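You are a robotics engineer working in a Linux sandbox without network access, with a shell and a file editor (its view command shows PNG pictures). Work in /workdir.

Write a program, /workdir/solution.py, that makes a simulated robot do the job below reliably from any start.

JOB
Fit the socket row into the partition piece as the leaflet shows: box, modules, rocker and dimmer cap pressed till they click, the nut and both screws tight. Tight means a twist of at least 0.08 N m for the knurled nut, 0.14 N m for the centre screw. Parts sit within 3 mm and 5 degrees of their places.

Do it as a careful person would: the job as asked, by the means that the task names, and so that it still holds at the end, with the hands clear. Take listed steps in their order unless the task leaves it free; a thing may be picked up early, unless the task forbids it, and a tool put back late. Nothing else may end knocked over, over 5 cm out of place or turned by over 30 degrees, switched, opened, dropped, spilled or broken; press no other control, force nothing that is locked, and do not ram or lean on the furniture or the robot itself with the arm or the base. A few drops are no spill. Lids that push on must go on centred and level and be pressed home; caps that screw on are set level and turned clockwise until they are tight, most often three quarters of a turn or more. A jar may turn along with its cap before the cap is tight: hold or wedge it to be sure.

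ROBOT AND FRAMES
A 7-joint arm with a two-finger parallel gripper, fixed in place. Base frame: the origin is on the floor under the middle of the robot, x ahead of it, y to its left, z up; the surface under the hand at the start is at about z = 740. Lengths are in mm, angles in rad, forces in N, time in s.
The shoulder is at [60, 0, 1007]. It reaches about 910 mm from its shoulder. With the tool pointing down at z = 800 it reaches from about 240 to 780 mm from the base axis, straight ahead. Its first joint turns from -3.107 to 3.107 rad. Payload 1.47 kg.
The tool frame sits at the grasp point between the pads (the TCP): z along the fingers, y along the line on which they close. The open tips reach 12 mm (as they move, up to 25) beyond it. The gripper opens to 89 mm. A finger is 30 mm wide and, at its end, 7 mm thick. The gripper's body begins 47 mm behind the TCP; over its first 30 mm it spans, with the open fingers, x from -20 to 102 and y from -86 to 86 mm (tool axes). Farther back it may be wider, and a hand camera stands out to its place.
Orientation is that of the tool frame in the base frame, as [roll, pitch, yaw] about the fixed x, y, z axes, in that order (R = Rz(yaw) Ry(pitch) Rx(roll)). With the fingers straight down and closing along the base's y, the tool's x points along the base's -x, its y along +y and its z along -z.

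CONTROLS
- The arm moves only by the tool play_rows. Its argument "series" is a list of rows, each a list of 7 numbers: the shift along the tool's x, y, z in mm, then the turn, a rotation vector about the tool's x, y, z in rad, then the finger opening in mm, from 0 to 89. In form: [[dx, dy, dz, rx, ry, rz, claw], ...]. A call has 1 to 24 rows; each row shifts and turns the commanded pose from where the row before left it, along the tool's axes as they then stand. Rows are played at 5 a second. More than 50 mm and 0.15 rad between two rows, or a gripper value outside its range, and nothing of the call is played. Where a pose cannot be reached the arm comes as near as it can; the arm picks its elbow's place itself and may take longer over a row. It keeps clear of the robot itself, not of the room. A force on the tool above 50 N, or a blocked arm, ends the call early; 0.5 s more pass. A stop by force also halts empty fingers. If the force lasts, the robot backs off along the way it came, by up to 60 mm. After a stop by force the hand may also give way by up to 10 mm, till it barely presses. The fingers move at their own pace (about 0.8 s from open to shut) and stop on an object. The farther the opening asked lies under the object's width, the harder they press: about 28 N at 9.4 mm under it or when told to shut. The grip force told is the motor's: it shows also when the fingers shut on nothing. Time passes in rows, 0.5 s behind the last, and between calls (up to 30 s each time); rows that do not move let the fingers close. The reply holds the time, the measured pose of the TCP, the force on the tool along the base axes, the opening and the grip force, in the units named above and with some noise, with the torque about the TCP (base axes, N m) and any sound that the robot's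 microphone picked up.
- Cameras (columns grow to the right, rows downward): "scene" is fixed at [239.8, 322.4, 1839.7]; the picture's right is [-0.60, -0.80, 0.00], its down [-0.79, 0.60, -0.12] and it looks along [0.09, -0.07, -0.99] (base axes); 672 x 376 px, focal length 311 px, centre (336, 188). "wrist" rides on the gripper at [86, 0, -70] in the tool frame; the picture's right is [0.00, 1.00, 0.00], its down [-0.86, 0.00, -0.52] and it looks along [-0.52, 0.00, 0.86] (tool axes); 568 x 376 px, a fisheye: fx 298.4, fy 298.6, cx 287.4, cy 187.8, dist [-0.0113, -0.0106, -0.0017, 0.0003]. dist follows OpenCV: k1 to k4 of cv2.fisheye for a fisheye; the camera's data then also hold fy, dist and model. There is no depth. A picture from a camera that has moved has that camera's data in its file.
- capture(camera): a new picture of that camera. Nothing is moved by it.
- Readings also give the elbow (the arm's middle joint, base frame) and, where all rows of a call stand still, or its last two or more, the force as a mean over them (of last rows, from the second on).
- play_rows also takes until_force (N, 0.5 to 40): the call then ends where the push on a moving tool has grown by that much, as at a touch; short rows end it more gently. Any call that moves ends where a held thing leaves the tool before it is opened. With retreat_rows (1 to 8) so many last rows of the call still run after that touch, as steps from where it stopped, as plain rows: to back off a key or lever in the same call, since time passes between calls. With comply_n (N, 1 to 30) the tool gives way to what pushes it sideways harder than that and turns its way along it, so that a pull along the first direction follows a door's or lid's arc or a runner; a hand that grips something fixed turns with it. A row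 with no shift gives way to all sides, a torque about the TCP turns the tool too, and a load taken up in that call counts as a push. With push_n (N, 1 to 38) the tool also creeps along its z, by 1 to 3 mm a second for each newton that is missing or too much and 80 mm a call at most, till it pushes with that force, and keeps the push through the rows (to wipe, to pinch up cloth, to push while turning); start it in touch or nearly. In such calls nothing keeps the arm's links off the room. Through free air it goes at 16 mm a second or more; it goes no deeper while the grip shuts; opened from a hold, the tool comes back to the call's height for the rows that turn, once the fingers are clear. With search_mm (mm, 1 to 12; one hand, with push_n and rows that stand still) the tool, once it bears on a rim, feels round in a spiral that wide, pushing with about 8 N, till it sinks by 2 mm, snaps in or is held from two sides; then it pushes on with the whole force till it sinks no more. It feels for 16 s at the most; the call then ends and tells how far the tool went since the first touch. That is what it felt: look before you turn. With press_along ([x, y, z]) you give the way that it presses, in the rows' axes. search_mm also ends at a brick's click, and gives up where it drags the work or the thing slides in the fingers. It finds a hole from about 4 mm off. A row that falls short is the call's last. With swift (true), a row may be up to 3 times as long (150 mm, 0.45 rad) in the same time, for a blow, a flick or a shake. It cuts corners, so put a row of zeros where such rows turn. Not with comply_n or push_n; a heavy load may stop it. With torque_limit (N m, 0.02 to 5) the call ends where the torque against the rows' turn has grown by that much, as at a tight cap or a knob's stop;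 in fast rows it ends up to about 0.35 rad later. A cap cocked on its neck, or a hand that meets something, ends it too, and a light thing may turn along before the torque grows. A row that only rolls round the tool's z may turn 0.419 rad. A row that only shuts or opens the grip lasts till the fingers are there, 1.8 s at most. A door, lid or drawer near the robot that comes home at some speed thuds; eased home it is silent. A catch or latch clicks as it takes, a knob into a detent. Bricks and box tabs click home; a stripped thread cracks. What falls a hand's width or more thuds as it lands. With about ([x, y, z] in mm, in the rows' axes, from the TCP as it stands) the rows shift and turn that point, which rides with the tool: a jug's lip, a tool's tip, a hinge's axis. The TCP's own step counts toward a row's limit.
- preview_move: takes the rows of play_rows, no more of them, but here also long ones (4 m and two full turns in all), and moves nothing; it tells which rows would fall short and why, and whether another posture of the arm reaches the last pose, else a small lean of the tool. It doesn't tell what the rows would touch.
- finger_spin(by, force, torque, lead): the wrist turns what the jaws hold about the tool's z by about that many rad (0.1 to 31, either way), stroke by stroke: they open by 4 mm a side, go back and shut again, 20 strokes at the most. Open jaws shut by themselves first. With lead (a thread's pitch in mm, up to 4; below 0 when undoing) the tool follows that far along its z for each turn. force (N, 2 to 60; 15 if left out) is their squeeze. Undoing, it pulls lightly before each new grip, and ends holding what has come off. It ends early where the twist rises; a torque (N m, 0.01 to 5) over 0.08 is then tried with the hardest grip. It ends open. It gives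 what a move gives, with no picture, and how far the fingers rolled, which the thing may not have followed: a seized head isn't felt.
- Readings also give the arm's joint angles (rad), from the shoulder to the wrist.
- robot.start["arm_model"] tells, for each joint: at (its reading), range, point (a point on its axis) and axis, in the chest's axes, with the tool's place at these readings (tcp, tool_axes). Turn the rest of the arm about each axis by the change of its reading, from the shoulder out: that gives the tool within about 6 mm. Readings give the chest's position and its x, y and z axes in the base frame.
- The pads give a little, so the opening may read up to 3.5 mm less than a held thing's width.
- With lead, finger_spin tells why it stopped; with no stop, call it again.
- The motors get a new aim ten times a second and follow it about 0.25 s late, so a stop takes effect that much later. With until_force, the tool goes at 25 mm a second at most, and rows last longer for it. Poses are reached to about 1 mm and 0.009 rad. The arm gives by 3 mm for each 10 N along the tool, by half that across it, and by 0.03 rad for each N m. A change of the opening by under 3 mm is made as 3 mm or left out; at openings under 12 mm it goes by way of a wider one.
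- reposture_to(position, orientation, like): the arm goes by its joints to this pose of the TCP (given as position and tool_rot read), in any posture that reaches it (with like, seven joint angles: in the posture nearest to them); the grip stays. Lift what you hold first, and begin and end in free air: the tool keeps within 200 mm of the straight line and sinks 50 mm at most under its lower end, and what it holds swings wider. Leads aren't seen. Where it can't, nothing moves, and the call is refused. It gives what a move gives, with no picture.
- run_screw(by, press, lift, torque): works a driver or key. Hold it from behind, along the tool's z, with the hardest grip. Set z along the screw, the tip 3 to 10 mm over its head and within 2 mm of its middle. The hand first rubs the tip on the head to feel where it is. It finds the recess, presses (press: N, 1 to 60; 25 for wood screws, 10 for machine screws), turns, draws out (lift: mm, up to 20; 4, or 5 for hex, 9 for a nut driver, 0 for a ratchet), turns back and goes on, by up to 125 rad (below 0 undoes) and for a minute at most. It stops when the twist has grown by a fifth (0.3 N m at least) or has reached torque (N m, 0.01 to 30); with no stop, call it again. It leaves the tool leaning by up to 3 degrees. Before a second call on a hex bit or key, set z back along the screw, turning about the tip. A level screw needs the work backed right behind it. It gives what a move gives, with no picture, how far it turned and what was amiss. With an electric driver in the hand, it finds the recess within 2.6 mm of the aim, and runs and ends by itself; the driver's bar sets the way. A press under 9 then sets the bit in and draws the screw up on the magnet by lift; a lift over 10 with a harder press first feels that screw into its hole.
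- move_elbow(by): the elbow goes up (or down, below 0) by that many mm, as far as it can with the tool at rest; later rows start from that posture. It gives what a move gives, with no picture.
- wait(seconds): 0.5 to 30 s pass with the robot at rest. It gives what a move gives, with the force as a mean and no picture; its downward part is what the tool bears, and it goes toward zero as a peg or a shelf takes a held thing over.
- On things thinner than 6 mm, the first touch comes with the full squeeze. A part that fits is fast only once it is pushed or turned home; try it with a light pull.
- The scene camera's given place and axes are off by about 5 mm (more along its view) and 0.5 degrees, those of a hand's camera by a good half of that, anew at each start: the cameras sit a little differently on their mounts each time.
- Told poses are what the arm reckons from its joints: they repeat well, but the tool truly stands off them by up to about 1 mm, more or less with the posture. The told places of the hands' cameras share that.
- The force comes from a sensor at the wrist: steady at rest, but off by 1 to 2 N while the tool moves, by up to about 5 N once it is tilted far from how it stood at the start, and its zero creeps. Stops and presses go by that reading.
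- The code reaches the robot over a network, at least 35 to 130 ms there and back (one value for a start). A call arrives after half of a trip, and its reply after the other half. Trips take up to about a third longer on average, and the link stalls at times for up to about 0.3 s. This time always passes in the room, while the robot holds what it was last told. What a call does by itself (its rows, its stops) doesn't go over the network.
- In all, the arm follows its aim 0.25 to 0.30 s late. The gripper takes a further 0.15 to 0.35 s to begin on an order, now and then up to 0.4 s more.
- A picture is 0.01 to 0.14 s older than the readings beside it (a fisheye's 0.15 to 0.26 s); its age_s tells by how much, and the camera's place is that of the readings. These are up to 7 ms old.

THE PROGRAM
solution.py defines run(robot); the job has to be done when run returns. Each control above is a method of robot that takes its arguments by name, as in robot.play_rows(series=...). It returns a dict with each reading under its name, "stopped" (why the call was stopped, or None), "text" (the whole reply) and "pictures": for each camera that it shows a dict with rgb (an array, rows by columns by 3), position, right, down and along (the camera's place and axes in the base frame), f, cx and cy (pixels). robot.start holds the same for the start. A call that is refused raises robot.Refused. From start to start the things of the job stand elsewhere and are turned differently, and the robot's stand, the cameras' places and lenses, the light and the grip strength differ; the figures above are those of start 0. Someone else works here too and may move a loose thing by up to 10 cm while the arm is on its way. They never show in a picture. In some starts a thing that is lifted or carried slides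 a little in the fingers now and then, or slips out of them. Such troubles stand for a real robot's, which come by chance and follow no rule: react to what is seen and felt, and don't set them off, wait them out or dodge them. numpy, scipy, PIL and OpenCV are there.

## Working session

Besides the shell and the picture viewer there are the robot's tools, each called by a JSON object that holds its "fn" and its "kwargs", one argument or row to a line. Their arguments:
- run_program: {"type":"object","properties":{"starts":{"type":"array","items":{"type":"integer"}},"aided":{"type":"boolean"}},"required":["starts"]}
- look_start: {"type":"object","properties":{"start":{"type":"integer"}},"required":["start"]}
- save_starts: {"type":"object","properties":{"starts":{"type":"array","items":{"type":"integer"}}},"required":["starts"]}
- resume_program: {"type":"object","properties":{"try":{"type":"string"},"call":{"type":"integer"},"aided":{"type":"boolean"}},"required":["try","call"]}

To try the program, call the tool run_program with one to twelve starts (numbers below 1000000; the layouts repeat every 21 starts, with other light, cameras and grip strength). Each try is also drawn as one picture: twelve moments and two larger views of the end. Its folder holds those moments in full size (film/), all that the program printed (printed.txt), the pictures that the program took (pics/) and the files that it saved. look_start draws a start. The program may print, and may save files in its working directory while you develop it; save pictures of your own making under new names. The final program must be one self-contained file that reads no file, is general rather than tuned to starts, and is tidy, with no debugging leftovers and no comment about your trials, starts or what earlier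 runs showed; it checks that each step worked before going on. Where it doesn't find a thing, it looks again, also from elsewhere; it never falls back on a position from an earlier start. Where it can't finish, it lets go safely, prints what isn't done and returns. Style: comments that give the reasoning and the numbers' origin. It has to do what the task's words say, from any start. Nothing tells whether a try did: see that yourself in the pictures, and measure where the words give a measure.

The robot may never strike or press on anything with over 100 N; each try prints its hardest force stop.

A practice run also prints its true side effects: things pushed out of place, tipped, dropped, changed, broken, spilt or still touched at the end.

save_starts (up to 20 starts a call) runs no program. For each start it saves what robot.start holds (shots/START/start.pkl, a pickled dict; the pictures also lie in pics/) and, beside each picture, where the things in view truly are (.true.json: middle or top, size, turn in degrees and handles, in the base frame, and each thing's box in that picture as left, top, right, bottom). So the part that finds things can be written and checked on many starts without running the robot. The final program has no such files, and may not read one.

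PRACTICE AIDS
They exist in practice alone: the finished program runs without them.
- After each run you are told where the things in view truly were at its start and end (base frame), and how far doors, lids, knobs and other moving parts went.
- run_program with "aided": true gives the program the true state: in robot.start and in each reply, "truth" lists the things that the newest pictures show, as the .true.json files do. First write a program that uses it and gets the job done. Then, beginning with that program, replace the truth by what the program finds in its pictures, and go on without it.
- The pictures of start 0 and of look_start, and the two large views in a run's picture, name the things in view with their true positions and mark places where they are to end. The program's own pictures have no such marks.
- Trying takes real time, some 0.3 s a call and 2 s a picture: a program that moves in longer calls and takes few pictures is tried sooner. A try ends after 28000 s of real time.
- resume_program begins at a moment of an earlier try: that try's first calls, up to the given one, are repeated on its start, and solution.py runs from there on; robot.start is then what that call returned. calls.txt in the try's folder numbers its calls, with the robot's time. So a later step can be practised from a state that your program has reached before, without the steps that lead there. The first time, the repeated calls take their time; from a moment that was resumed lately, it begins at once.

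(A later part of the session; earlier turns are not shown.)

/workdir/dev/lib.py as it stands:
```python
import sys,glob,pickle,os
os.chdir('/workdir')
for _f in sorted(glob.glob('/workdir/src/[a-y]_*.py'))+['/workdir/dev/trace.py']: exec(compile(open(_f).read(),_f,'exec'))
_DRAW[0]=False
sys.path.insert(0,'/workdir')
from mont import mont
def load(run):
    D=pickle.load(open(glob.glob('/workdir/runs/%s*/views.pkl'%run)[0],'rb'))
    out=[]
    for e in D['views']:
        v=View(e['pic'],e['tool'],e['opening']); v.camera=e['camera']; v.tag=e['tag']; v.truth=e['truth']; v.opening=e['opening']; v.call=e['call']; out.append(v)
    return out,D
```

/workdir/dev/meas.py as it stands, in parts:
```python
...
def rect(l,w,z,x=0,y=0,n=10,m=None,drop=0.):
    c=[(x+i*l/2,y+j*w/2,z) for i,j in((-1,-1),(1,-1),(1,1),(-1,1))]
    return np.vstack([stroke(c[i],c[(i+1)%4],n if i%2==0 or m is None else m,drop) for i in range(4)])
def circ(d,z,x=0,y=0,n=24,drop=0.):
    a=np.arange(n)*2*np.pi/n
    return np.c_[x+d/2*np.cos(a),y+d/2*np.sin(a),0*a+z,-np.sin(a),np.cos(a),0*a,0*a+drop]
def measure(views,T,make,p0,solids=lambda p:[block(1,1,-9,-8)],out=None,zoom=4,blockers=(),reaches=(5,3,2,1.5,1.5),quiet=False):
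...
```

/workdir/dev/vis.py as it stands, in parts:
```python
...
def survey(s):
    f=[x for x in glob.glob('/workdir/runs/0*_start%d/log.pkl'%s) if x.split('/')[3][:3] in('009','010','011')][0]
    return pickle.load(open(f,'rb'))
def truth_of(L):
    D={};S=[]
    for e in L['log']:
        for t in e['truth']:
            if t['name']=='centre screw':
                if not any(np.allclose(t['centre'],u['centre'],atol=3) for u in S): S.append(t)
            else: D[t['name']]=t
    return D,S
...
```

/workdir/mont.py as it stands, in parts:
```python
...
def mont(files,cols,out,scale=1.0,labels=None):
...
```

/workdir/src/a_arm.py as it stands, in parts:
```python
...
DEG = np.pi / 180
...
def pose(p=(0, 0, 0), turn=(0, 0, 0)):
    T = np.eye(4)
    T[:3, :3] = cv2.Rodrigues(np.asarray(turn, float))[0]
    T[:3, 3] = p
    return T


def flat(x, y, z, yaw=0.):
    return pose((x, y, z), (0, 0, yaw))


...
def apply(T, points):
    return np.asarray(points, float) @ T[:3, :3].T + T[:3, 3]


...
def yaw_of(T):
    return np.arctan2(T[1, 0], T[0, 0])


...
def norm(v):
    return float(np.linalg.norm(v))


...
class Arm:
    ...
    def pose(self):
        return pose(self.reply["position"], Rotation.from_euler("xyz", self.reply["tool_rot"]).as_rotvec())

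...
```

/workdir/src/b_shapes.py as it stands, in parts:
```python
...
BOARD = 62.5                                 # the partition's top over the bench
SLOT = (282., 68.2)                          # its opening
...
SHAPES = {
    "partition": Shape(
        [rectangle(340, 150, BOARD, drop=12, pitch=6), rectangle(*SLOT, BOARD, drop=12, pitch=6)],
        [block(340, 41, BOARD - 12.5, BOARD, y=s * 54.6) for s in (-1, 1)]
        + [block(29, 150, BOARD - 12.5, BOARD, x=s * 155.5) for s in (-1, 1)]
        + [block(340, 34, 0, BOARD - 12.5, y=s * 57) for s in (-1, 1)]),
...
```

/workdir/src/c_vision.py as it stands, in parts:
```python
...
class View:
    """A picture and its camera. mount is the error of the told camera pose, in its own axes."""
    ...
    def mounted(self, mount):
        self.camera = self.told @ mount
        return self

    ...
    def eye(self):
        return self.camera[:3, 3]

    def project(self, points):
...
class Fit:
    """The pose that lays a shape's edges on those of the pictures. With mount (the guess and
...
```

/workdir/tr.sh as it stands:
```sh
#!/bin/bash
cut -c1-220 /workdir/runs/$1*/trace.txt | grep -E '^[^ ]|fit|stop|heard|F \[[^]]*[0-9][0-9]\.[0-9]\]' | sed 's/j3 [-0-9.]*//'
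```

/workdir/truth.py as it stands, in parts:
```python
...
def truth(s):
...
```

```bash
cd /workdir; ./tr.sh 021_start52 | sed -n 1,60p; ls runs/021_start52 | head -60
```

```text
layout 10
  #16 rows16 {'until_force': 3} t 28.8 [439.4, -109.5, 827.6] F [0.2, 0.2, 0.4] w 19.6 0.0  stopped in row 10: FORCE
mount [ 1.96 -2.69  2.43] [0.03 0.18 0.09] 739.8022727742318 0.9609467455621302 [ -0.13   0.07 -89.95]
   fit 1 ['box'] [ 354.43 -135.15  740.18] [ -0.04  -0.07 -87.31] share 0.99 n 438 miss 0.16
   fit 2 ['box'] [ 354.09 -135.05  830.55] [ -0.12   0.1  -87.  ] share 0.96 n 240 miss 0.18
in hand [-0.64 -1.11 43.85] [-0.28 -0.12 89.93]
   fit 3 ['box'] [ 494.95 -109.44  849.87] [  0.07  -0.09 -89.69] share 0.95 n 240 miss 0.18
in hand [-0.36 -0.89 43.83] [-0.23 -0.06 89.92]
   fit 4 ['partition'] [ 495.39 -109.54  739.84] [ -0.01   0.03 -89.92] share 0.89 n 150 miss 0.21
err [-0.13 -0.48 92.03] [ 0.13 -0.03  0.23]
   fit 5 ['box'] [ 495.52 -109.41  809.57] [  0.05  -0.12 -89.69] share 0.99 n 240 miss 0.21
in hand [-0.4  -1.12 44.03] [-0.24 -0.03 89.92]
   fit 6 ['partition'] [ 495.99 -111.68  741.06] [ -0.01   0.01 -89.91] share 0.82 n 116 miss 0.12
err [-2.27 -0.49 50.51] [ 0.13 -0.05  0.22]
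   fit 7 ['box'] [ 496.28 -111.68  811.28] [  0.01  -0.08 -89.68] share 0.97 n 240 miss 0.19
in hand [-0.54 -1.15 43.72] [-0.29 -0.07 89.91]
   fit 8 ['partition'] [ 496.19 -112.4   741.51] [ -0.02   0.02 -89.93] share 0.82 n 117 miss 0.09
err [-0.72  0.06 51.76] [ 0.08 -0.05  0.25]
  #39 rows24 {'until_force': 5} t 56.0 [496.4, -113.7, 845.4] F [0.3, 0.5, 0.2] w 2.1 24.2  stopped in row 8: FORCE
first stop at 42.16618778929285
  #47 rows3  t 64.4 [495.1, -111.6, 824.9] F [1.4, 2.7, 13.8] w 4.8 26.2  
  #48 rows3  t 65.7 [495.1, -111.6, 824.7] F [-6.4, 3.2, 26.3] w 4.8 26.6  
  #49 rows3  t 66.9 [495.1, -111.6, 824.7] F [-8.6, 4.6, 34.8] w 4.8 26.5  
  #50 rows3  t 68.2 [495.1, -111.5, 824.5] F [-9.7, 3.4, 40.7] w 4.8 26.4  
  #51 rows2  t 69.2 [495.2, -111.6, 824.0] F [-8.7, 3.7, 43.2] w 4.8 25.7  
  #52 rows2  t 70.2 [495.2, -111.5, 823.8] F [-8.5, 2.9, 44.4] w 4.8 25.9  
pressed False 20.566187789292826 26.76618778929287
   fit 9 ['box'] [ 493.25 -110.15  788.08] [ -3.5    4.92 -90.09] share 0.28 n 438 miss 0.37
box in partition [-4.02 -1.54 44.77] [-0.21 -0.05 -0.04]
== saved box at call 59
   fit 10 ['power module'] [ 395.26 -349.82  740.45] [ 0.03 -0.   32.08] share 1.00 n 165 miss 0.10
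   fit 11 ['power module'] [ 394.98 -350.39  828.79] [-0.37 -0.08 32.03] share 0.91 n 123 miss 0.15
in hand [-0.03 -0.54 53.51] [ -0.21   0.2  -90.02]
   fit 12 ['power module'] [495.32  -1.49 882.25] [ -0.62   0.55 -90.01] share 0.97 n 124 miss 0.14
in hand [-0.11 -0.94 53.15] [-0.27 -0.27 90.01]
   fit 13 ['box'] [ 496.66 -109.98  786.59] [ -0.29   0.14 -89.25] share 0.25 n 357 miss 0.50
err [-0.31  0.33 76.07] [-0.51  0.01 -0.04]
   fit 14 ['power module'] [494.92  -1.45 842.35] [  0.33  -0.29 -90.05] share 0.96 n 123 miss 0.15
in hand [ 0.21 -1.11 53.65] [ 0.21  0.23 90.05]
   fit 15 ['box'] [ 494.63 -107.85  786.19] [ -0.23   0.16 -89.71] share 0.17 n 266 miss 0.45
err [-0.38  0.09 36.16] [ 0.63  0.07 -0.09]
first stop at -5.440475424259603
  #86 rows3  t 115.8 [493.0, -2.8, 835.2] F [-1.4, 0.1, 11.1] w 46.0 27.4  
  #87 rows3  t 117.0 [494.6, -3.7, 831.0] F [4.9, -1.2, 8.0] w 46.0 27.6  heard: snap
pressed True -28.84047542425958 -29.040475424259625
  #91 rows3  t 122.6 [494.9, -3.7, 830.8] F [0.3, 0.3, 0.3] w 59.1 0.1   | heard: pop
   fit 16 ['power module'] [493.75  -2.59 778.72] [ -0.83   1.02 -90.43] share 0.79 n 39 miss 0.10
power module in partition [-109.82   -2.32   37.21] [-1.15  0.11 -0.51]
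== saved power module at call 95
   fit 17 ['data module'] [ 317.03 -459.22  740.01] [ -0.02   0.03 -97.76] share 0.96 n 177 miss 0.19
   fit 18 ['data module'] [ 317.26 -458.82  829.45] [  0.21  -0.4  -97.65] share 0.84 n 135 miss 0.31
in hand [ 0.03 -1.08 53.35] [ 0.31  0.3  89.86]
   fit 19 ['data module'] [494.23 -72.91 882.75] [ -0.41   0.43 -89.88] share 0.86 n 134 miss 0.22
in hand [-0.49 -1.46 53.16] [-0.03  0.01 89.77]
   fit 20 ['box'] [ 495.29 -106.64  786.12] [ -0.19   0.22 -89.26] share 0.24 n 335 miss 0.47
err [ 0.11 -0.8  76.5 ] [-0.3   0.06  0.08]
   fit 21 ['data module'] [494.38 -72.88 842.47] [ -0.11   0.11 -89.94] share 0.84 n 134 miss 0.25
in hand [-0.05 -0.98 53.13] [ 0.26  0.32 89.82]
   fit 22 ['box'] [ 494.99 -107.32  786.35] [ -0.2    0.05 -89.6 ] share 0.26 n 316 miss 0.34
err [ 0.05 -0.49 36.23] [0.09 0.05 0.03]
calls.txt
film
film.png
fit001_box.jpg
fit002_box.jpg
fit003_box.jpg
fit004_partition.jpg
fit005_box.jpg
fit006_partition.jpg
fit007_box.jpg
fit008_partition.jpg
fit009_box.jpg
fit010_power_module.jpg
fit011_power_module.jpg
fit012_power_module.jpg
fit013_box.jpg
fit014_power_module.jpg
fit015_box.jpg
fit016_power_module.jpg
fit017_data_module.jpg
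fit018_data_module.jpg
fit019_data_module.jpg
fit020_box.jpg
fit021_data_module.jpg
fit022_box.jpg
fit023_data_module.jpg
fit024_socket_cover.jpg
fit025_socket_cover.jpg
fit026_socket_cover.jpg
fit027_partition.jpg
fit028_socket_cover.jpg
fit029_partition.jpg
fit030_socket_cover.jpg
fit031_data_cover.jpg
fit032_data_cover.jpg
fit033_data_cover.jpg
fit034_partition.jpg
fit035_data_cover.jpg
fit036_partition.jpg
fit037_data_cover.jpg
pics
printed.txt
solution.py
state_box.pkl
state_data_cover.pkl
state_data_module.pkl
state_power_module.pkl
state_socket_cover.pkl
trace.txt
views.pkl
```

```bash
cd /workdir/dev; cat > c9.py <<'E'
from meas import *
out=[]
for run in ('021_start31','021_start52'):
  Vs,D=load(run)
  print([v.call for v in Vs[-8:]], [v.tag for v in Vs[-8:]])
  for v in Vs[-4:]:
    S=[t for t in v.truth if t['name']=='centre screw']
    print(S)
    if not S: continue
    P=min(S,key=lambda t:norm(np.array(t['centre'])-v.eye))['centre']
    c=v.project(np.array([P],float))[0]; z=7
    A=np.array([[z,0,200-z*c[0]],[0,z,200-z*c[1]]]); out.append(cv2.warpAffine(np.ascontiguousarray(v.data['rgb'][...,::-1]),A,(400,400),flags=cv2.INTER_CUBIC))
mont(out,4,'v/a.png')
E
python c9.py
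```

```text
[170, 173, 177, 184, 188, 192, 195, 199] ['data cover', 'data cover', 'data cover', None, None, None, None, None]
[{'name': 'centre screw', 'centre': [272.0, -234.0, 744.0], 'size': [9.0, 9.0, 15.0], 'yaw': 106.0, 'tilt': 76, 'foot_top_z': [737.0, 750.0]}, {'name': 'centre screw', 'centre': [511.0, -360.0, 744.0], 'size': [9.0, 9.0, 15.0], 'yaw': -137.0, 'tilt': 76, 'foot_top_z': [737.0, 750.0]}]
[{'name': 'centre screw', 'centre': [511.0, -360.0, 744.0], 'size': [9.0, 9.0, 15.0], 'yaw': -137.0, 'tilt': 76, 'foot_top_z': [737.0, 750.0]}]
[{'name': 'centre screw', 'centre': [511.0, -360.0, 744.0], 'size': [9.0, 9.0, 15.0], 'yaw': -137.0, 'tilt': 76, 'foot_top_z': [737.0, 750.0]}]
[{'name': 'centre screw', 'centre': [272.0, -234.0, 744.0], 'size': [9.0, 9.0, 15.0], 'yaw': 106.0, 'tilt': 76, 'foot_top_z': [737.0, 750.0]}, {'name': 'centre screw', 'centre': [511.0, -360.0, 744.0], 'size': [9.0, 9.0, 15.0], 'yaw': -137.0, 'tilt': 76, 'foot_top_z': [737.0, 750.0]}]
[174, 177, 181, 191, 195, 199, 202, 206] ['data cover', 'data cover', 'data cover', None, None, None, None, None]
[{'name': 'centre screw', 'centre': [272.0, -234.0, 744.0], 'size': [9.0, 9.0, 15.0], 'yaw': 106.0, 'tilt': 76, 'foot_top_z': [737.0, 750.0]}, {'name': 'centre screw', 'centre': [511.0, -360.0, 744.0], 'size': [9.0, 9.0, 15.0], 'yaw': -137.0, 'tilt': 76, 'foot_top_z': [737.0, 750.0]}]
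[{'name': 'centre screw', 'centre': [272.0, -234.0, 744.0], 'size': [9.0, 9.0, 15.0], 'yaw': 106.0, 'tilt': 76, 'foot_top_z': [737.0, 750.0]}, {'name': 'centre screw', 'centre': [511.0, -360.0, 744.0], 'size': [9.0, 9.0, 15.0], 'yaw': -137.0, 'tilt': 76, 'foot_top_z': [737.0, 750.0]}]
[{'name': 'centre screw', 'centre': [272.0, -234.0, 744.0], 'size': [9.0, 9.0, 15.0], 'yaw': 106.0, 'tilt': 76, 'foot_top_z': [737.0, 750.0]}, {'name': 'centre screw', 'centre': [511.0, -360.0, 744.0], 'size': [9.0, 9.0, 15.0], 'yaw': -137.0, 'tilt': 76, 'foot_top_z': [737.0, 750.0]}]
[{'name': 'centre screw', 'centre': [272.0, -234.0, 744.0], 'size': [9.0, 9.0, 15.0], 'yaw': 106.0, 'tilt': 76, 'foot_top_z': [737.0, 750.0]}, {'name': 'centre screw', 'centre': [511.0, -360.0, 744.0], 'size': [9.0, 9.0, 15.0], 'yaw': -137.0, 'tilt': 76, 'foot_top_z': [737.0, 750.0]}]
```

View /workdir/v/a.png

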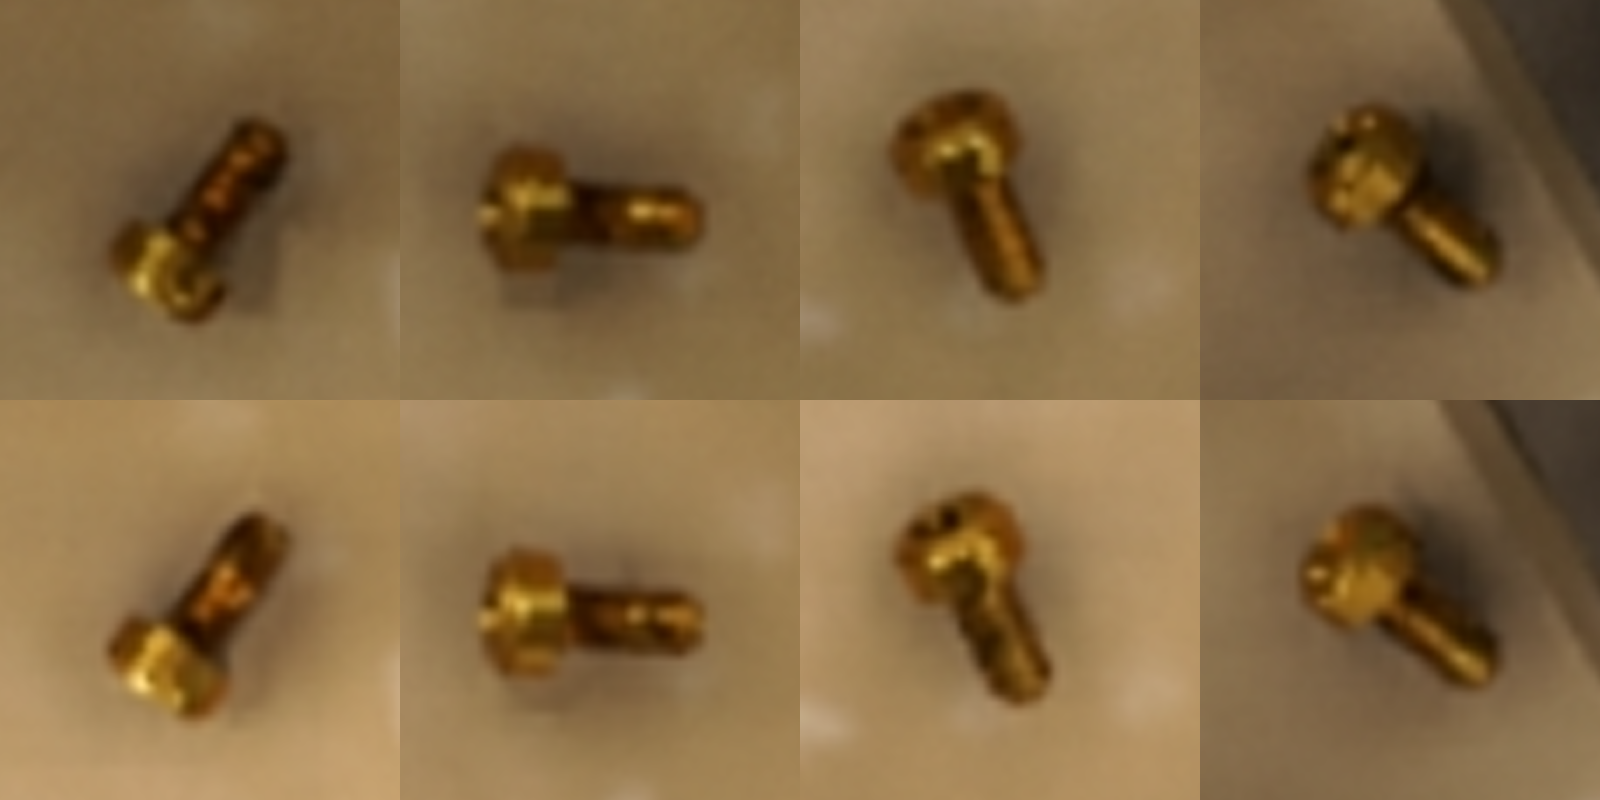

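```bash
cd /workdir; cat mont.py; python -c "
from mont import mont
import cv2
mont([cv2.imread('runs/021_start52/'+f) for f in ['fit004_partition.jpg','fit006_partition.jpg']],1,'v/b.png')"
```

```text
import sys,cv2,numpy as np
def mont(files,cols,out,scale=1.0,labels=None):
    ims=[cv2.imread(f) if isinstance(f,str) else f for f in files]
    ims=[cv2.resize(i,None,fx=scale,fy=scale,interpolation=cv2.INTER_CUBIC if scale>1 else cv2.INTER_AREA) for i in ims]
    h=max(i.shape[0] for i in ims);w=max(i.shape[1] for i in ims)
    rows=(len(ims)+cols-1)//cols
    M=np.zeros((rows*h,cols*w,3),np.uint8)
    for k,i in enumerate(ims):
        M[k//cols*h:k//cols*h+i.shape[0],k%cols*w:k%cols*w+i.shape[1]]=i
        if labels: cv2.putText(M,str(labels[k]),(k%cols*w+4,k//cols*h+16),0,0.55,(0,255,255),2)
    cv2.imwrite(out,M)
if __name__=='__main__':
    mont(sys.argv[4:],int(sys.argv[2]),sys.argv[1],float(sys.argv[3]),[f.split('/')[-1][:3] for f in sys.argv[4:]])
```

View /workdir/v/b.png

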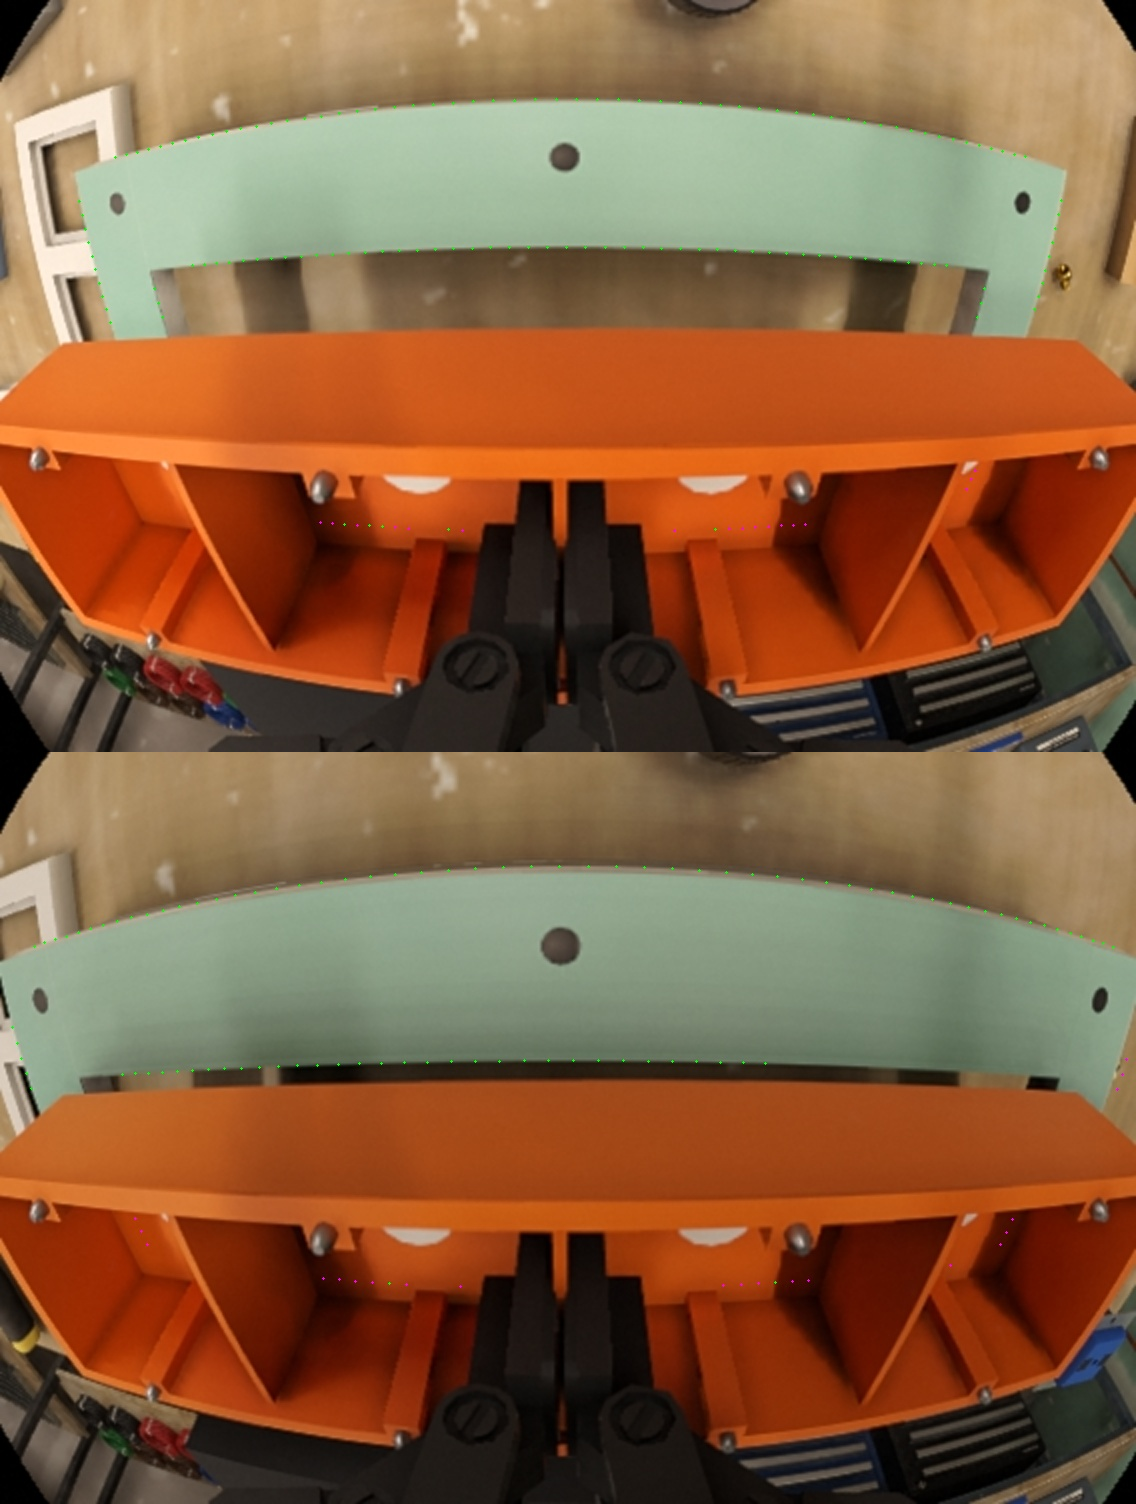

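```bash
cd /workdir/dev; cat > m3.py <<'E'
from meas import *
for run in ('021_start31','021_start52'):
  Vs,D=load(run); st=pickle.load(open(glob.glob('runs/%s/state_box.pkl'%run)[0],'rb'))[0]
  for v in Vs[:4]: v.mounted(st['mount'])
  T=Fit(SHAPES['partition'],flat(*st['at']['partition'][:2,3],st['level'],yaw_of(st['at']['partition'])),Vs[:4],np.array([5,5,.05,.003,.003,.05]),8).pose
  out=[]
  def make(d,x,y,y0): return [rect(340,150,BOARD,drop=12),rect(*SLOT,BOARD,drop=12)]+[circ(d,BOARD,i*x,j*y) for i in(-1,1) for j in(-1,1)]+[circ(d,BOARD,0,j*y0) for j in(-1,1)]
  measure(Vs[:4],T,make,dict(d=7,x=152,y=57,y0=57),out=out,reaches=(8,5,3,2,1.5))
mont(out,4,'v/a.png')
T=pickle.load(open('dev/truth.pkl','rb'))[10]
for t in T: print(t)
E
python m3.py
```

```text
{'d': 7.31, 'x': 149.8, 'y': 59.83, 'y0': 59.94} miss 0.16 665 [ 494.47 -108.87  739.8 ] -90.3
{'d': 7.33, 'x': 149.8, 'y': 59.82, 'y0': 59.96} miss 0.17 671 [ 494.57 -109.38  739.8 ] -89.9
{'name': 'four-way frame', 'centre': [453.0, 127.0, 746.0], 'size': [294.0, 81.0, 12.0], 'yaw': -2.0, 'tilt': 0, 'foot_top_z': [740.0, 752.0]}
{'name': 'socket cover', 'centre': [322.0, 221.0, 747.0], 'size': [55.0, 55.0, 15.0], 'yaw': 102.0, 'tilt': 0, 'foot_top_z': [740.0, 755.0]}
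{'name': 'data cover', 'centre': [551.0, 238.0, 747.0], 'size': [55.0, 55.0, 14.0], 'yaw': -102.0, 'tilt': 0, 'foot_top_z': [740.0, 754.0]}
{'name': 'dimmer cover', 'centre': [418.0, 247.0, 744.0], 'size': [55.0, 55.0, 9.0], 'yaw': -87.0, 'tilt': 0, 'foot_top_z': [740.0, 749.0]}
{'name': 'cavity box', 'centre': [355.0, -136.0, 765.0], 'size': [286.0, 73.0, 50.0], 'yaw': -87.0, 'tilt': 0, 'foot_top_z': [740.0, 790.0]}
{'name': 'power module', 'centre': [395.0, -350.0, 759.0], 'size': [70.0, 70.0, 38.0], 'yaw': 32.0, 'tilt': 0, 'foot_top_z': [740.0, 778.0]}
{'name': 'data module', 'centre': [317.0, -460.0, 759.0], 'size': [70.0, 70.0, 38.0], 'yaw': -98.0, 'tilt': 0, 'foot_top_z': [740.0, 778.0]}
{'name': 'switch module', 'centre': [425.0, -489.0, 759.0], 'size': [70.0, 70.0, 38.0], 'yaw': -104.0, 'tilt': 0, 'foot_top_z': [740.0, 778.0]}
{'name': 'dimmer module', 'centre': [662.0, -453.0, 770.0], 'size': [70.0, 70.0, 60.0], 'yaw': -43.0, 'tilt': 0, 'foot_top_z': [740.0, 800.0]}
{'name': 'switch rocker', 'centre': [666.0, 162.0, 747.0], 'size': [55.0, 55.0, 14.0], 'yaw': 110.0, 'tilt': 0, 'foot_top_z': [740.0, 754.0]}
{'name': 'knurled nut', 'centre': [509.0, -477.0, 744.0], 'size': [21.0, 21.0, 9.0], 'yaw': 117.0, 'tilt': 0, 'foot_top_z': [740.0, 749.0]}
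{'name': 'dimmer cap', 'centre': [617.0, -158.0, 751.0], 'size': [36.0, 36.0, 22.0], 'yaw': 140.0, 'tilt': 0, 'foot_top_z': [740.0, 762.0]}
{'name': 'electric cross screwdriver', 'centre': [595.0, 329.0, 899.0], 'size': [42.0, 42.0, 134.0], 'yaw': 0.0, 'tilt': 0, 'foot_top_z': [832.0, 966.0]}
{'name': 'way bar (green end pushed in: it drives in; red: o', 'centre': [595.0, 324.0, 848.0], 'moves': 'slides', 'axis': [0.0, -1.0, -0.01], 'now': 5.0, 'shut_open': [-5.0, 5.0]}
{'name': 'cross screwdriver', 'centre': [393.0, 312.0, 755.0], 'size': [204.0, 34.0, 31.0], 'yaw': 1.0, 'tilt': 0, 'foot_top_z': [740.0, 771.0], 'handles': [[336.0, 311.0, 755.0]]}
{'name': 'socket row leaflet', 'centre': [785.0, -146.0, 873.0], 'size': [420.0, 193.0, 265.0], 'yaw': -95.0, 'tilt': 0, 'foot_top_z': [740.0, 1005.0]}
{'name': 'tool block', 'centre': [595.0, 330.0, 775.0], 'size': [105.0, 70.0, 70.0], 'yaw': 0.0, 'tilt': 0, 'foot_top_z': [740.0, 810.0]}
{'name': 'centre screw', 'centre': [272.0, -234.0, 744.0], 'size': [9.0, 9.0, 15.0], 'yaw': 106.0, 'tilt': 76, 'foot_top_z': [737.0, 750.0]}
{'name': 'centre screw', 'centre': [511.0, -360.0, 744.0], 'size': [9.0, 9.0, 15.0], 'yaw': -137.0, 'tilt': 76, 'foot_top_z': [737.0, 750.0]}
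```

```bash
cd /workdir; ./tr.sh 021_start31 | grep -v '   fit' | cut -c1-150; grep -h 'first stop\|pressed\|in partition' runs/01[3-9]*/trace.txt runs/020*/trace.txt
```

```text
layout 10
  #16 rows16 {'until_force': 3} t 23.6 [439.9, -108.8, 827.6] F [-0.3, 0.2, 0.5] w 20.4 0.0  stopped in row 10: FORCE
mount [-1.8  -0.83  2.13] [-0.32 -0.09 -0.02] 739.8022727742318 0.9887640449438202 [ -0.05   0.17 -90.28]
in hand [-0.42 -0.99 43.97] [-0.08  0.   90.22]
in hand [-0.19 -0.56 43.88] [-0.07  0.09 90.25]
err [ 0.42 -0.6  92.05] [ 0.08  0.09 -0.11]
in hand [-0.37 -0.81 43.86] [-0.14 -0.02 90.28]
err [-1.75 -0.93 51.29] [ 0.03  0.09 -0.09]
in hand [-0.51 -0.58 43.45] [-0.07  0.07 90.28]
err [-0.5  -0.33 51.84] [-0.02  0.14 -0.13]
  #39 rows24 {'until_force': 5} t 51.1 [496.3, -110.9, 843.5] F [-0.9, 0.7, -1.2] w 1.9 24.6  stopped in row 7: FORCE
first stop at 41.03694136157071
  #43 rows3  t 54.7 [495.6, -110.8, 842.4] F [-7.3, 3.7, 13.7] w 1.9 24.6  
  #51 rows3  t 64.6 [494.6, -110.0, 802.7] F [-3.1, 1.1, 14.9] w 1.9 24.2  
  #52 rows3  t 65.8 [494.7, -110.1, 802.4] F [-3.1, 1.3, 21.9] w 1.9 24.4  
  #53 rows3  t 67.1 [494.5, -109.8, 801.4] F [-8.1, 2.5, 31.1] w 1.9 24.8  heard: snap
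pressed True -1.063058638429311 -1.063058638429311
box in partition [-2.11 -1.53 16.64] [ 0.11 -0.06  0.  ]
== saved box at call 61
in hand [-0.18 -0.23 53.05] [ -0.19   0.11 -89.76]
in hand [ 0.28 -0.95 53.07] [ 0.42  0.49 90.41]
err [-1.18  1.41 76.21] [ 0.56  0.   -0.19]
in hand [ 0.3  -0.91 52.93] [ 0.44  0.51 90.44]
err [-0.33  0.36 35.75] [ 0.32  0.11 -0.23]
  #80 rows22 {'until_force': 5} t 104.6 [494.5, -3.6, 831.5] F [-0.4, 0.7, 0.2] w 46.0 27.7  stopped in row 21: FORCE
first stop at 1.1471227769037569
  #84 rows3  t 108.0 [495.0, -3.3, 831.2] F [-4.0, 0.4, 17.0] w 46.0 28.0  
  #85 rows3  t 109.3 [494.5, -3.3, 830.4] F [-7.8, 1.2, 27.2] w 46.0 27.7  heard: snap
pressed True 0.04712277690373412 0.04712277690373412
power module in partition [-108.25   -1.45   36.09] [-0.04 -0.25 -0.13]
== saved power module at call 92
in hand [-0.22 -0.76 53.14] [ 0.2   0.24 90.46]
in hand [ 0.12 -0.68 52.96] [ 0.23  0.3  90.57]
err [ 0.22  0.25 76.37] [-0.17  0.09 -0.16]
in hand [-0.12 -0.47 53.06] [ 0.34  0.42 90.57]
err [-0.59  0.01 35.85] [-0.04 -0.02 -0.08]
  #111 rows21 {'until_force': 5} t 145.9 [495.2, -74.3, 831.8] F [-0.4, 0.3, 1.0] w 46.0 27.7  stopped in row 20: FORCE
first stop at 1.1525842277633274
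  #115 rows3  t 149.4 [495.1, -74.4, 831.1] F [-4.5, 0.2, 18.6] w 46.0 27.7  
  #116 rows3  t 150.6 [495.1, -74.5, 831.0] F [-5.7, 1.6, 25.6] w 46.0 27.7  
  #117 rows3  t 151.9 [494.9, -74.2, 829.5] F [-8.3, 2.0, 32.5] w 46.0 28.0  heard: snap
pressed True -1.1474157722366272 -1.1474157722366272
data module in partition [-37.16  -1.72  35.86] [-0.53 -0.27  0.35]
== saved data module at call 124
in hand [-0.06 -0.5  28.93] [-0.02  0.21  0.2 ]
in hand [-0.85  0.42 28.83] [-0.    0.3   0.12]
err [-0.71  0.99 57.51] [0.06 0.06 0.01]
in hand [-1.39  0.49 28.42] [0.02 0.27 0.08]
err [-0.14 -0.22 16.26] [ 0.09 -0.03  0.08]
  #143 rows11 {'until_force': 5} t 186.0 [494.8, -4.6, 838.7] F [-0.3, 3.0, -0.5] w 54.8 27.8  stopped in row 11: FORCE
first stop at 0.5575826833744486
pressed False 0.05758268337444861 0.5575826833744486
socket cover in partition [-107.98   -0.11   68.66] [-0.48  0.14  0.01]
== saved socket cover at call 153
in hand [-0.19  0.71 28.97] [-0.04 -0.1   0.17]
in hand [ 0.02  0.58 28.75] [-0.02 -0.21  0.25]
err [ 0.12 -0.06 55.94] [-0.25  0.03 -0.16]
in hand [-0.4   0.67 28.55] [-0.03 -0.33  0.26]
err [ 1.23 -0.36 16.56] [-0.25  0.09 -0.17]
in hand [-0.12  0.49 28.61] [-0.04 -0.34  0.25]
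err [ 0.22 -0.07 15.69] [-0.22  0.12 -0.15]
  #175 rows11 {'until_force': 5} t 223.2 [495.3, -74.3, 837.8] F [-0.7, 0.2, 0.8] w 55.2 27.9  stopped in row 11: FORCE
first stop at -0.5089971134028701
pressed False -0.5089971134028701 0.3910028865972208
data cover in partition [-36.44  -0.06  68.84] [-0.02  0.67 -0.01]
== saved data cover at call 184
first stop at 39.25229731246327
box in partition [-0.56 -0.7  18.07]
first stop at 3.456146589683385
pressed True 1.3561465896833624 1.3561465896833624
power module in partition [-106.36   -1.2    37.85] [-0.49 -0.76  1.18]
first stop at 8.541455768825926
pressed True 3.241455768825972 3.241455768825972
data module in partition [-36.66   1.    39.74] [ 1.01  1.11 -0.35]
first stop at 2.534736408520189
pressed True 0.7347364085202344 0.7347364085202344
switch module in partition [34.12  1.67 40.73] [ 0.98  1.34 -0.47]
first stop at 2.466103911289565
pressed True 0.9661039112895651 0.9661039112895651
dimmer module in partition [106.58   2.58  42.02] [ 1.39 -0.28  0.99]
first stop at -1.9467560824738257
pressed False -2.146756082473871 -1.846756082473803
frame in partition [ 0.15  0.07 63.49] [ 0.28 -0.3  -0.01]
first stop at 2.6265007333745416
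pressed False 0.4265007333744961 1.1265007333745416
socket cover in partition [-106.69    0.06   70.06] [0.83 0.14 0.24]
first stop at 1.0239967401263357
pressed False -0.1760032598737098 0.7239967401262675
data cover in partition [-36.4    0.28  69.39] [-0.37 -0.02  0.02]
first stop at 46.113385511295405
pressed True 5.913385511295473 5.913385511295473
box in partition [-0.23 -0.76 17.73] [ 0.1  -0.18  0.12]
```

```bash
cd /workdir/dev; cat > c11.py <<'E'
from meas import *
import vis
out=[]
def brass(rgb):
    f=cv2.GaussianBlur(rgb.astype(np.float32),(0,0),0.5)+6
    return np.log((f[...,0]+f[...,1])/2/f[...,2])
def add(v,P,z):
    c=v.project(np.array([P],float))[0]
    A=np.array([[z,0,80-z*c[0]],[0,z,80-z*c[1]]]); a=cv2.warpAffine(np.ascontiguousarray(v.data['rgb'][...,::-1]),A,(160,160),flags=cv2.INTER_CUBIC)
    b=cv2.warpAffine(brass(v.data['rgb']),A,(160,160),flags=cv2.INTER_CUBIC); b=np.clip((b-np.median(b))*200+60,0,255).astype(np.uint8)
    out.append(np.vstack([a,np.dstack([b]*3)]))
for run in ('021_start31',):
  Vs,D=load(run)
  for v in Vs[-4:]:
    S=[t for t in v.truth if t['name']=='centre screw']
    add(v,min(S,key=lambda t:norm(np.array(t['centre'])-v.eye))['centre'],3)
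for s in range(13):
    L=vis.survey(s); D,S=vis.truth_of(L)
    for t in S:
        c=[(norm(np.array(e['pic']['position'])[:2]-t['centre'][:2]),i) for i,e in enumerate(L['log']) if 'dist' in e['pic'] and any(np.allclose(u['centre'],t['centre'],atol=3) for u in e['truth'])]
        add(View(L['log'][min(c)[1]]['pic']),t['centre'],5)
mont(out,10,'v/a.png')
E
python c11.py
```

```text
(no output)
```

View /workdir/v/a.png

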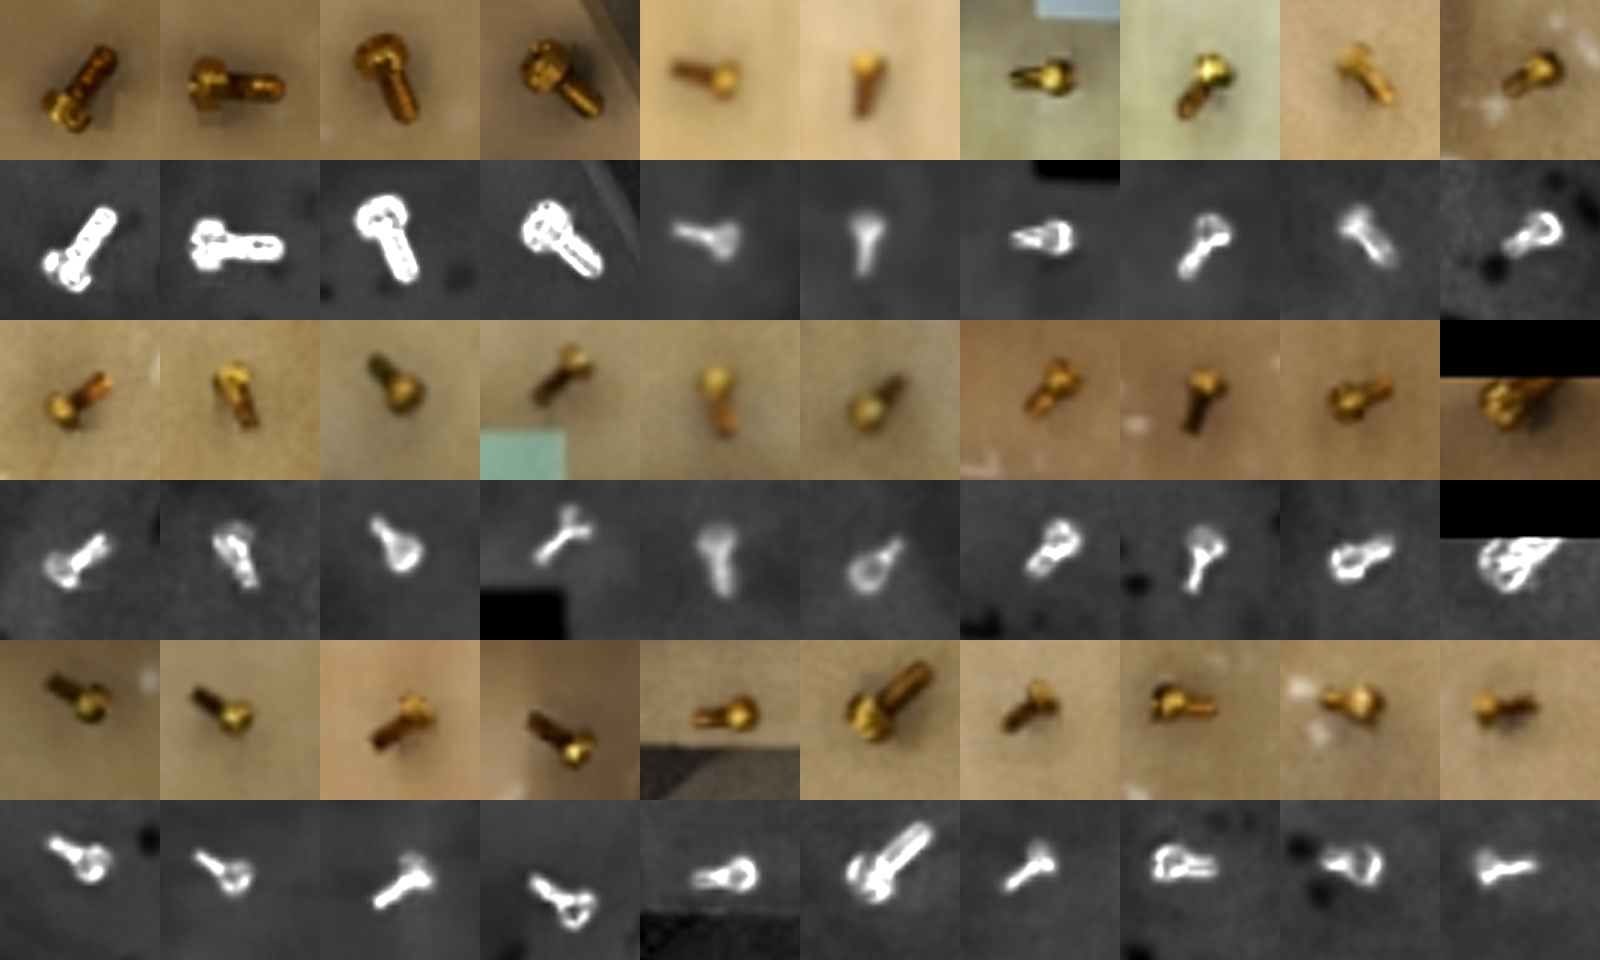

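```bash
cd /workdir/dev; cat > m4.py <<'E'
from meas import *
from scipy.optimize import minimize
def brass(rgb):
    f=cv2.GaussianBlur(rgb.astype(np.float32),(0,0),0.5)+6
    return np.log((f[...,0]+f[...,1])/2/f[...,2])
def rings(*pr):
    a=np.arange(16)*np.pi/8
    return np.vstack([np.c_[d/2*np.cos(a),d/2*np.sin(a),0*a+z] for d,z in pr])
def model(hd,h1,top,td,sd,sl): return rings((sd*.7,0),(sd,.8),(sd,sl)),rings((hd,sl),(hd,sl+h1),(td,top))
def lying(x,y,yaw,hd,sl,sd,z=739.8):
    a=np.arctan((hd-sd)/2/(sl-.8))
    return flat(x,y,z+hd/2*np.cos(a),yaw)@pose(turn=(0,np.pi/2-a,0))@pose((0,0,-sl))
def render(v,T,parts,c,n=28):
    im=np.zeros((8*n,8*n),np.uint8)
    for p in parts:
        q=((v.project(apply(T,p))-c+n+.5)*4-.5)*16
        cv2.fillConvexPoly(im,cv2.convexHull(q.astype(np.int32)),255,shift=4)
    return cv2.GaussianBlur(cv2.resize(im,(2*n,2*n),interpolation=cv2.INTER_AREA).astype(np.float32)/255,(0,0),.7)
out=[]
for run in ('021_start31','021_start52'):
  Vs,D=load(run); Vs=Vs[-5:-2]; P=np.array([511,-360,744.])
  obs=[]
  for v in Vs:
    c=np.round(v.project(P[None])[0]).astype(int); w=v.data['rgb'][c[1]-28:c[1]+28,c[0]-28:c[0]+28].astype(np.float32)
    b=brass(w); b-=np.median(b); obs.append((c,np.clip(b/0.6,0,1),w))
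  def cost(x,show=False):
    T=lying(x[0],x[1],x[2]/10,x[3],x[8],x[7]); s=0
    for v,(c,b,w) in zip(Vs,obs):
        r=render(v,T,model(*x[3:]),c); s+=((r-b)**2).sum()
        if show:
            a=cv2.resize(w[...,::-1].astype(np.uint8),None,fx=7,fy=7,interpolation=cv2.INTER_CUBIC); cs,_=cv2.findContours((cv2.resize(r,None,fx=7,fy=7,interpolation=cv2.INTER_CUBIC)>.5).astype(np.uint8),0,1); cv2.drawContours(a,cs,-1,(255,0,255),1); out.append(a)
    return s
  x=min((np.array([511+2*np.cos(y),-360+2*np.sin(y),y*10,9,3,15,6,4.5,10]) for y in np.arange(24)*np.pi/12),key=cost)
  for i in range(3): x=minimize(cost,x,method='Nelder-Mead',options=dict(initial_simplex=np.vstack([x,x+np.eye(9)*.7]),maxfev=900)).x
  print(x,x[2]/10/DEG,cost(x,True))
mont(out,3,'v/a.png')
E
python m4.py
```

```text
[ 512.59 -356.82    7.63    8.84    3.06   14.88    6.24    4.44   10.56] 43.72959188422062 443.67987
[ 512.36 -356.9     7.7     8.99    4.16   14.48    6.73    4.54   10.48] 44.09135675347542 736.50385
```

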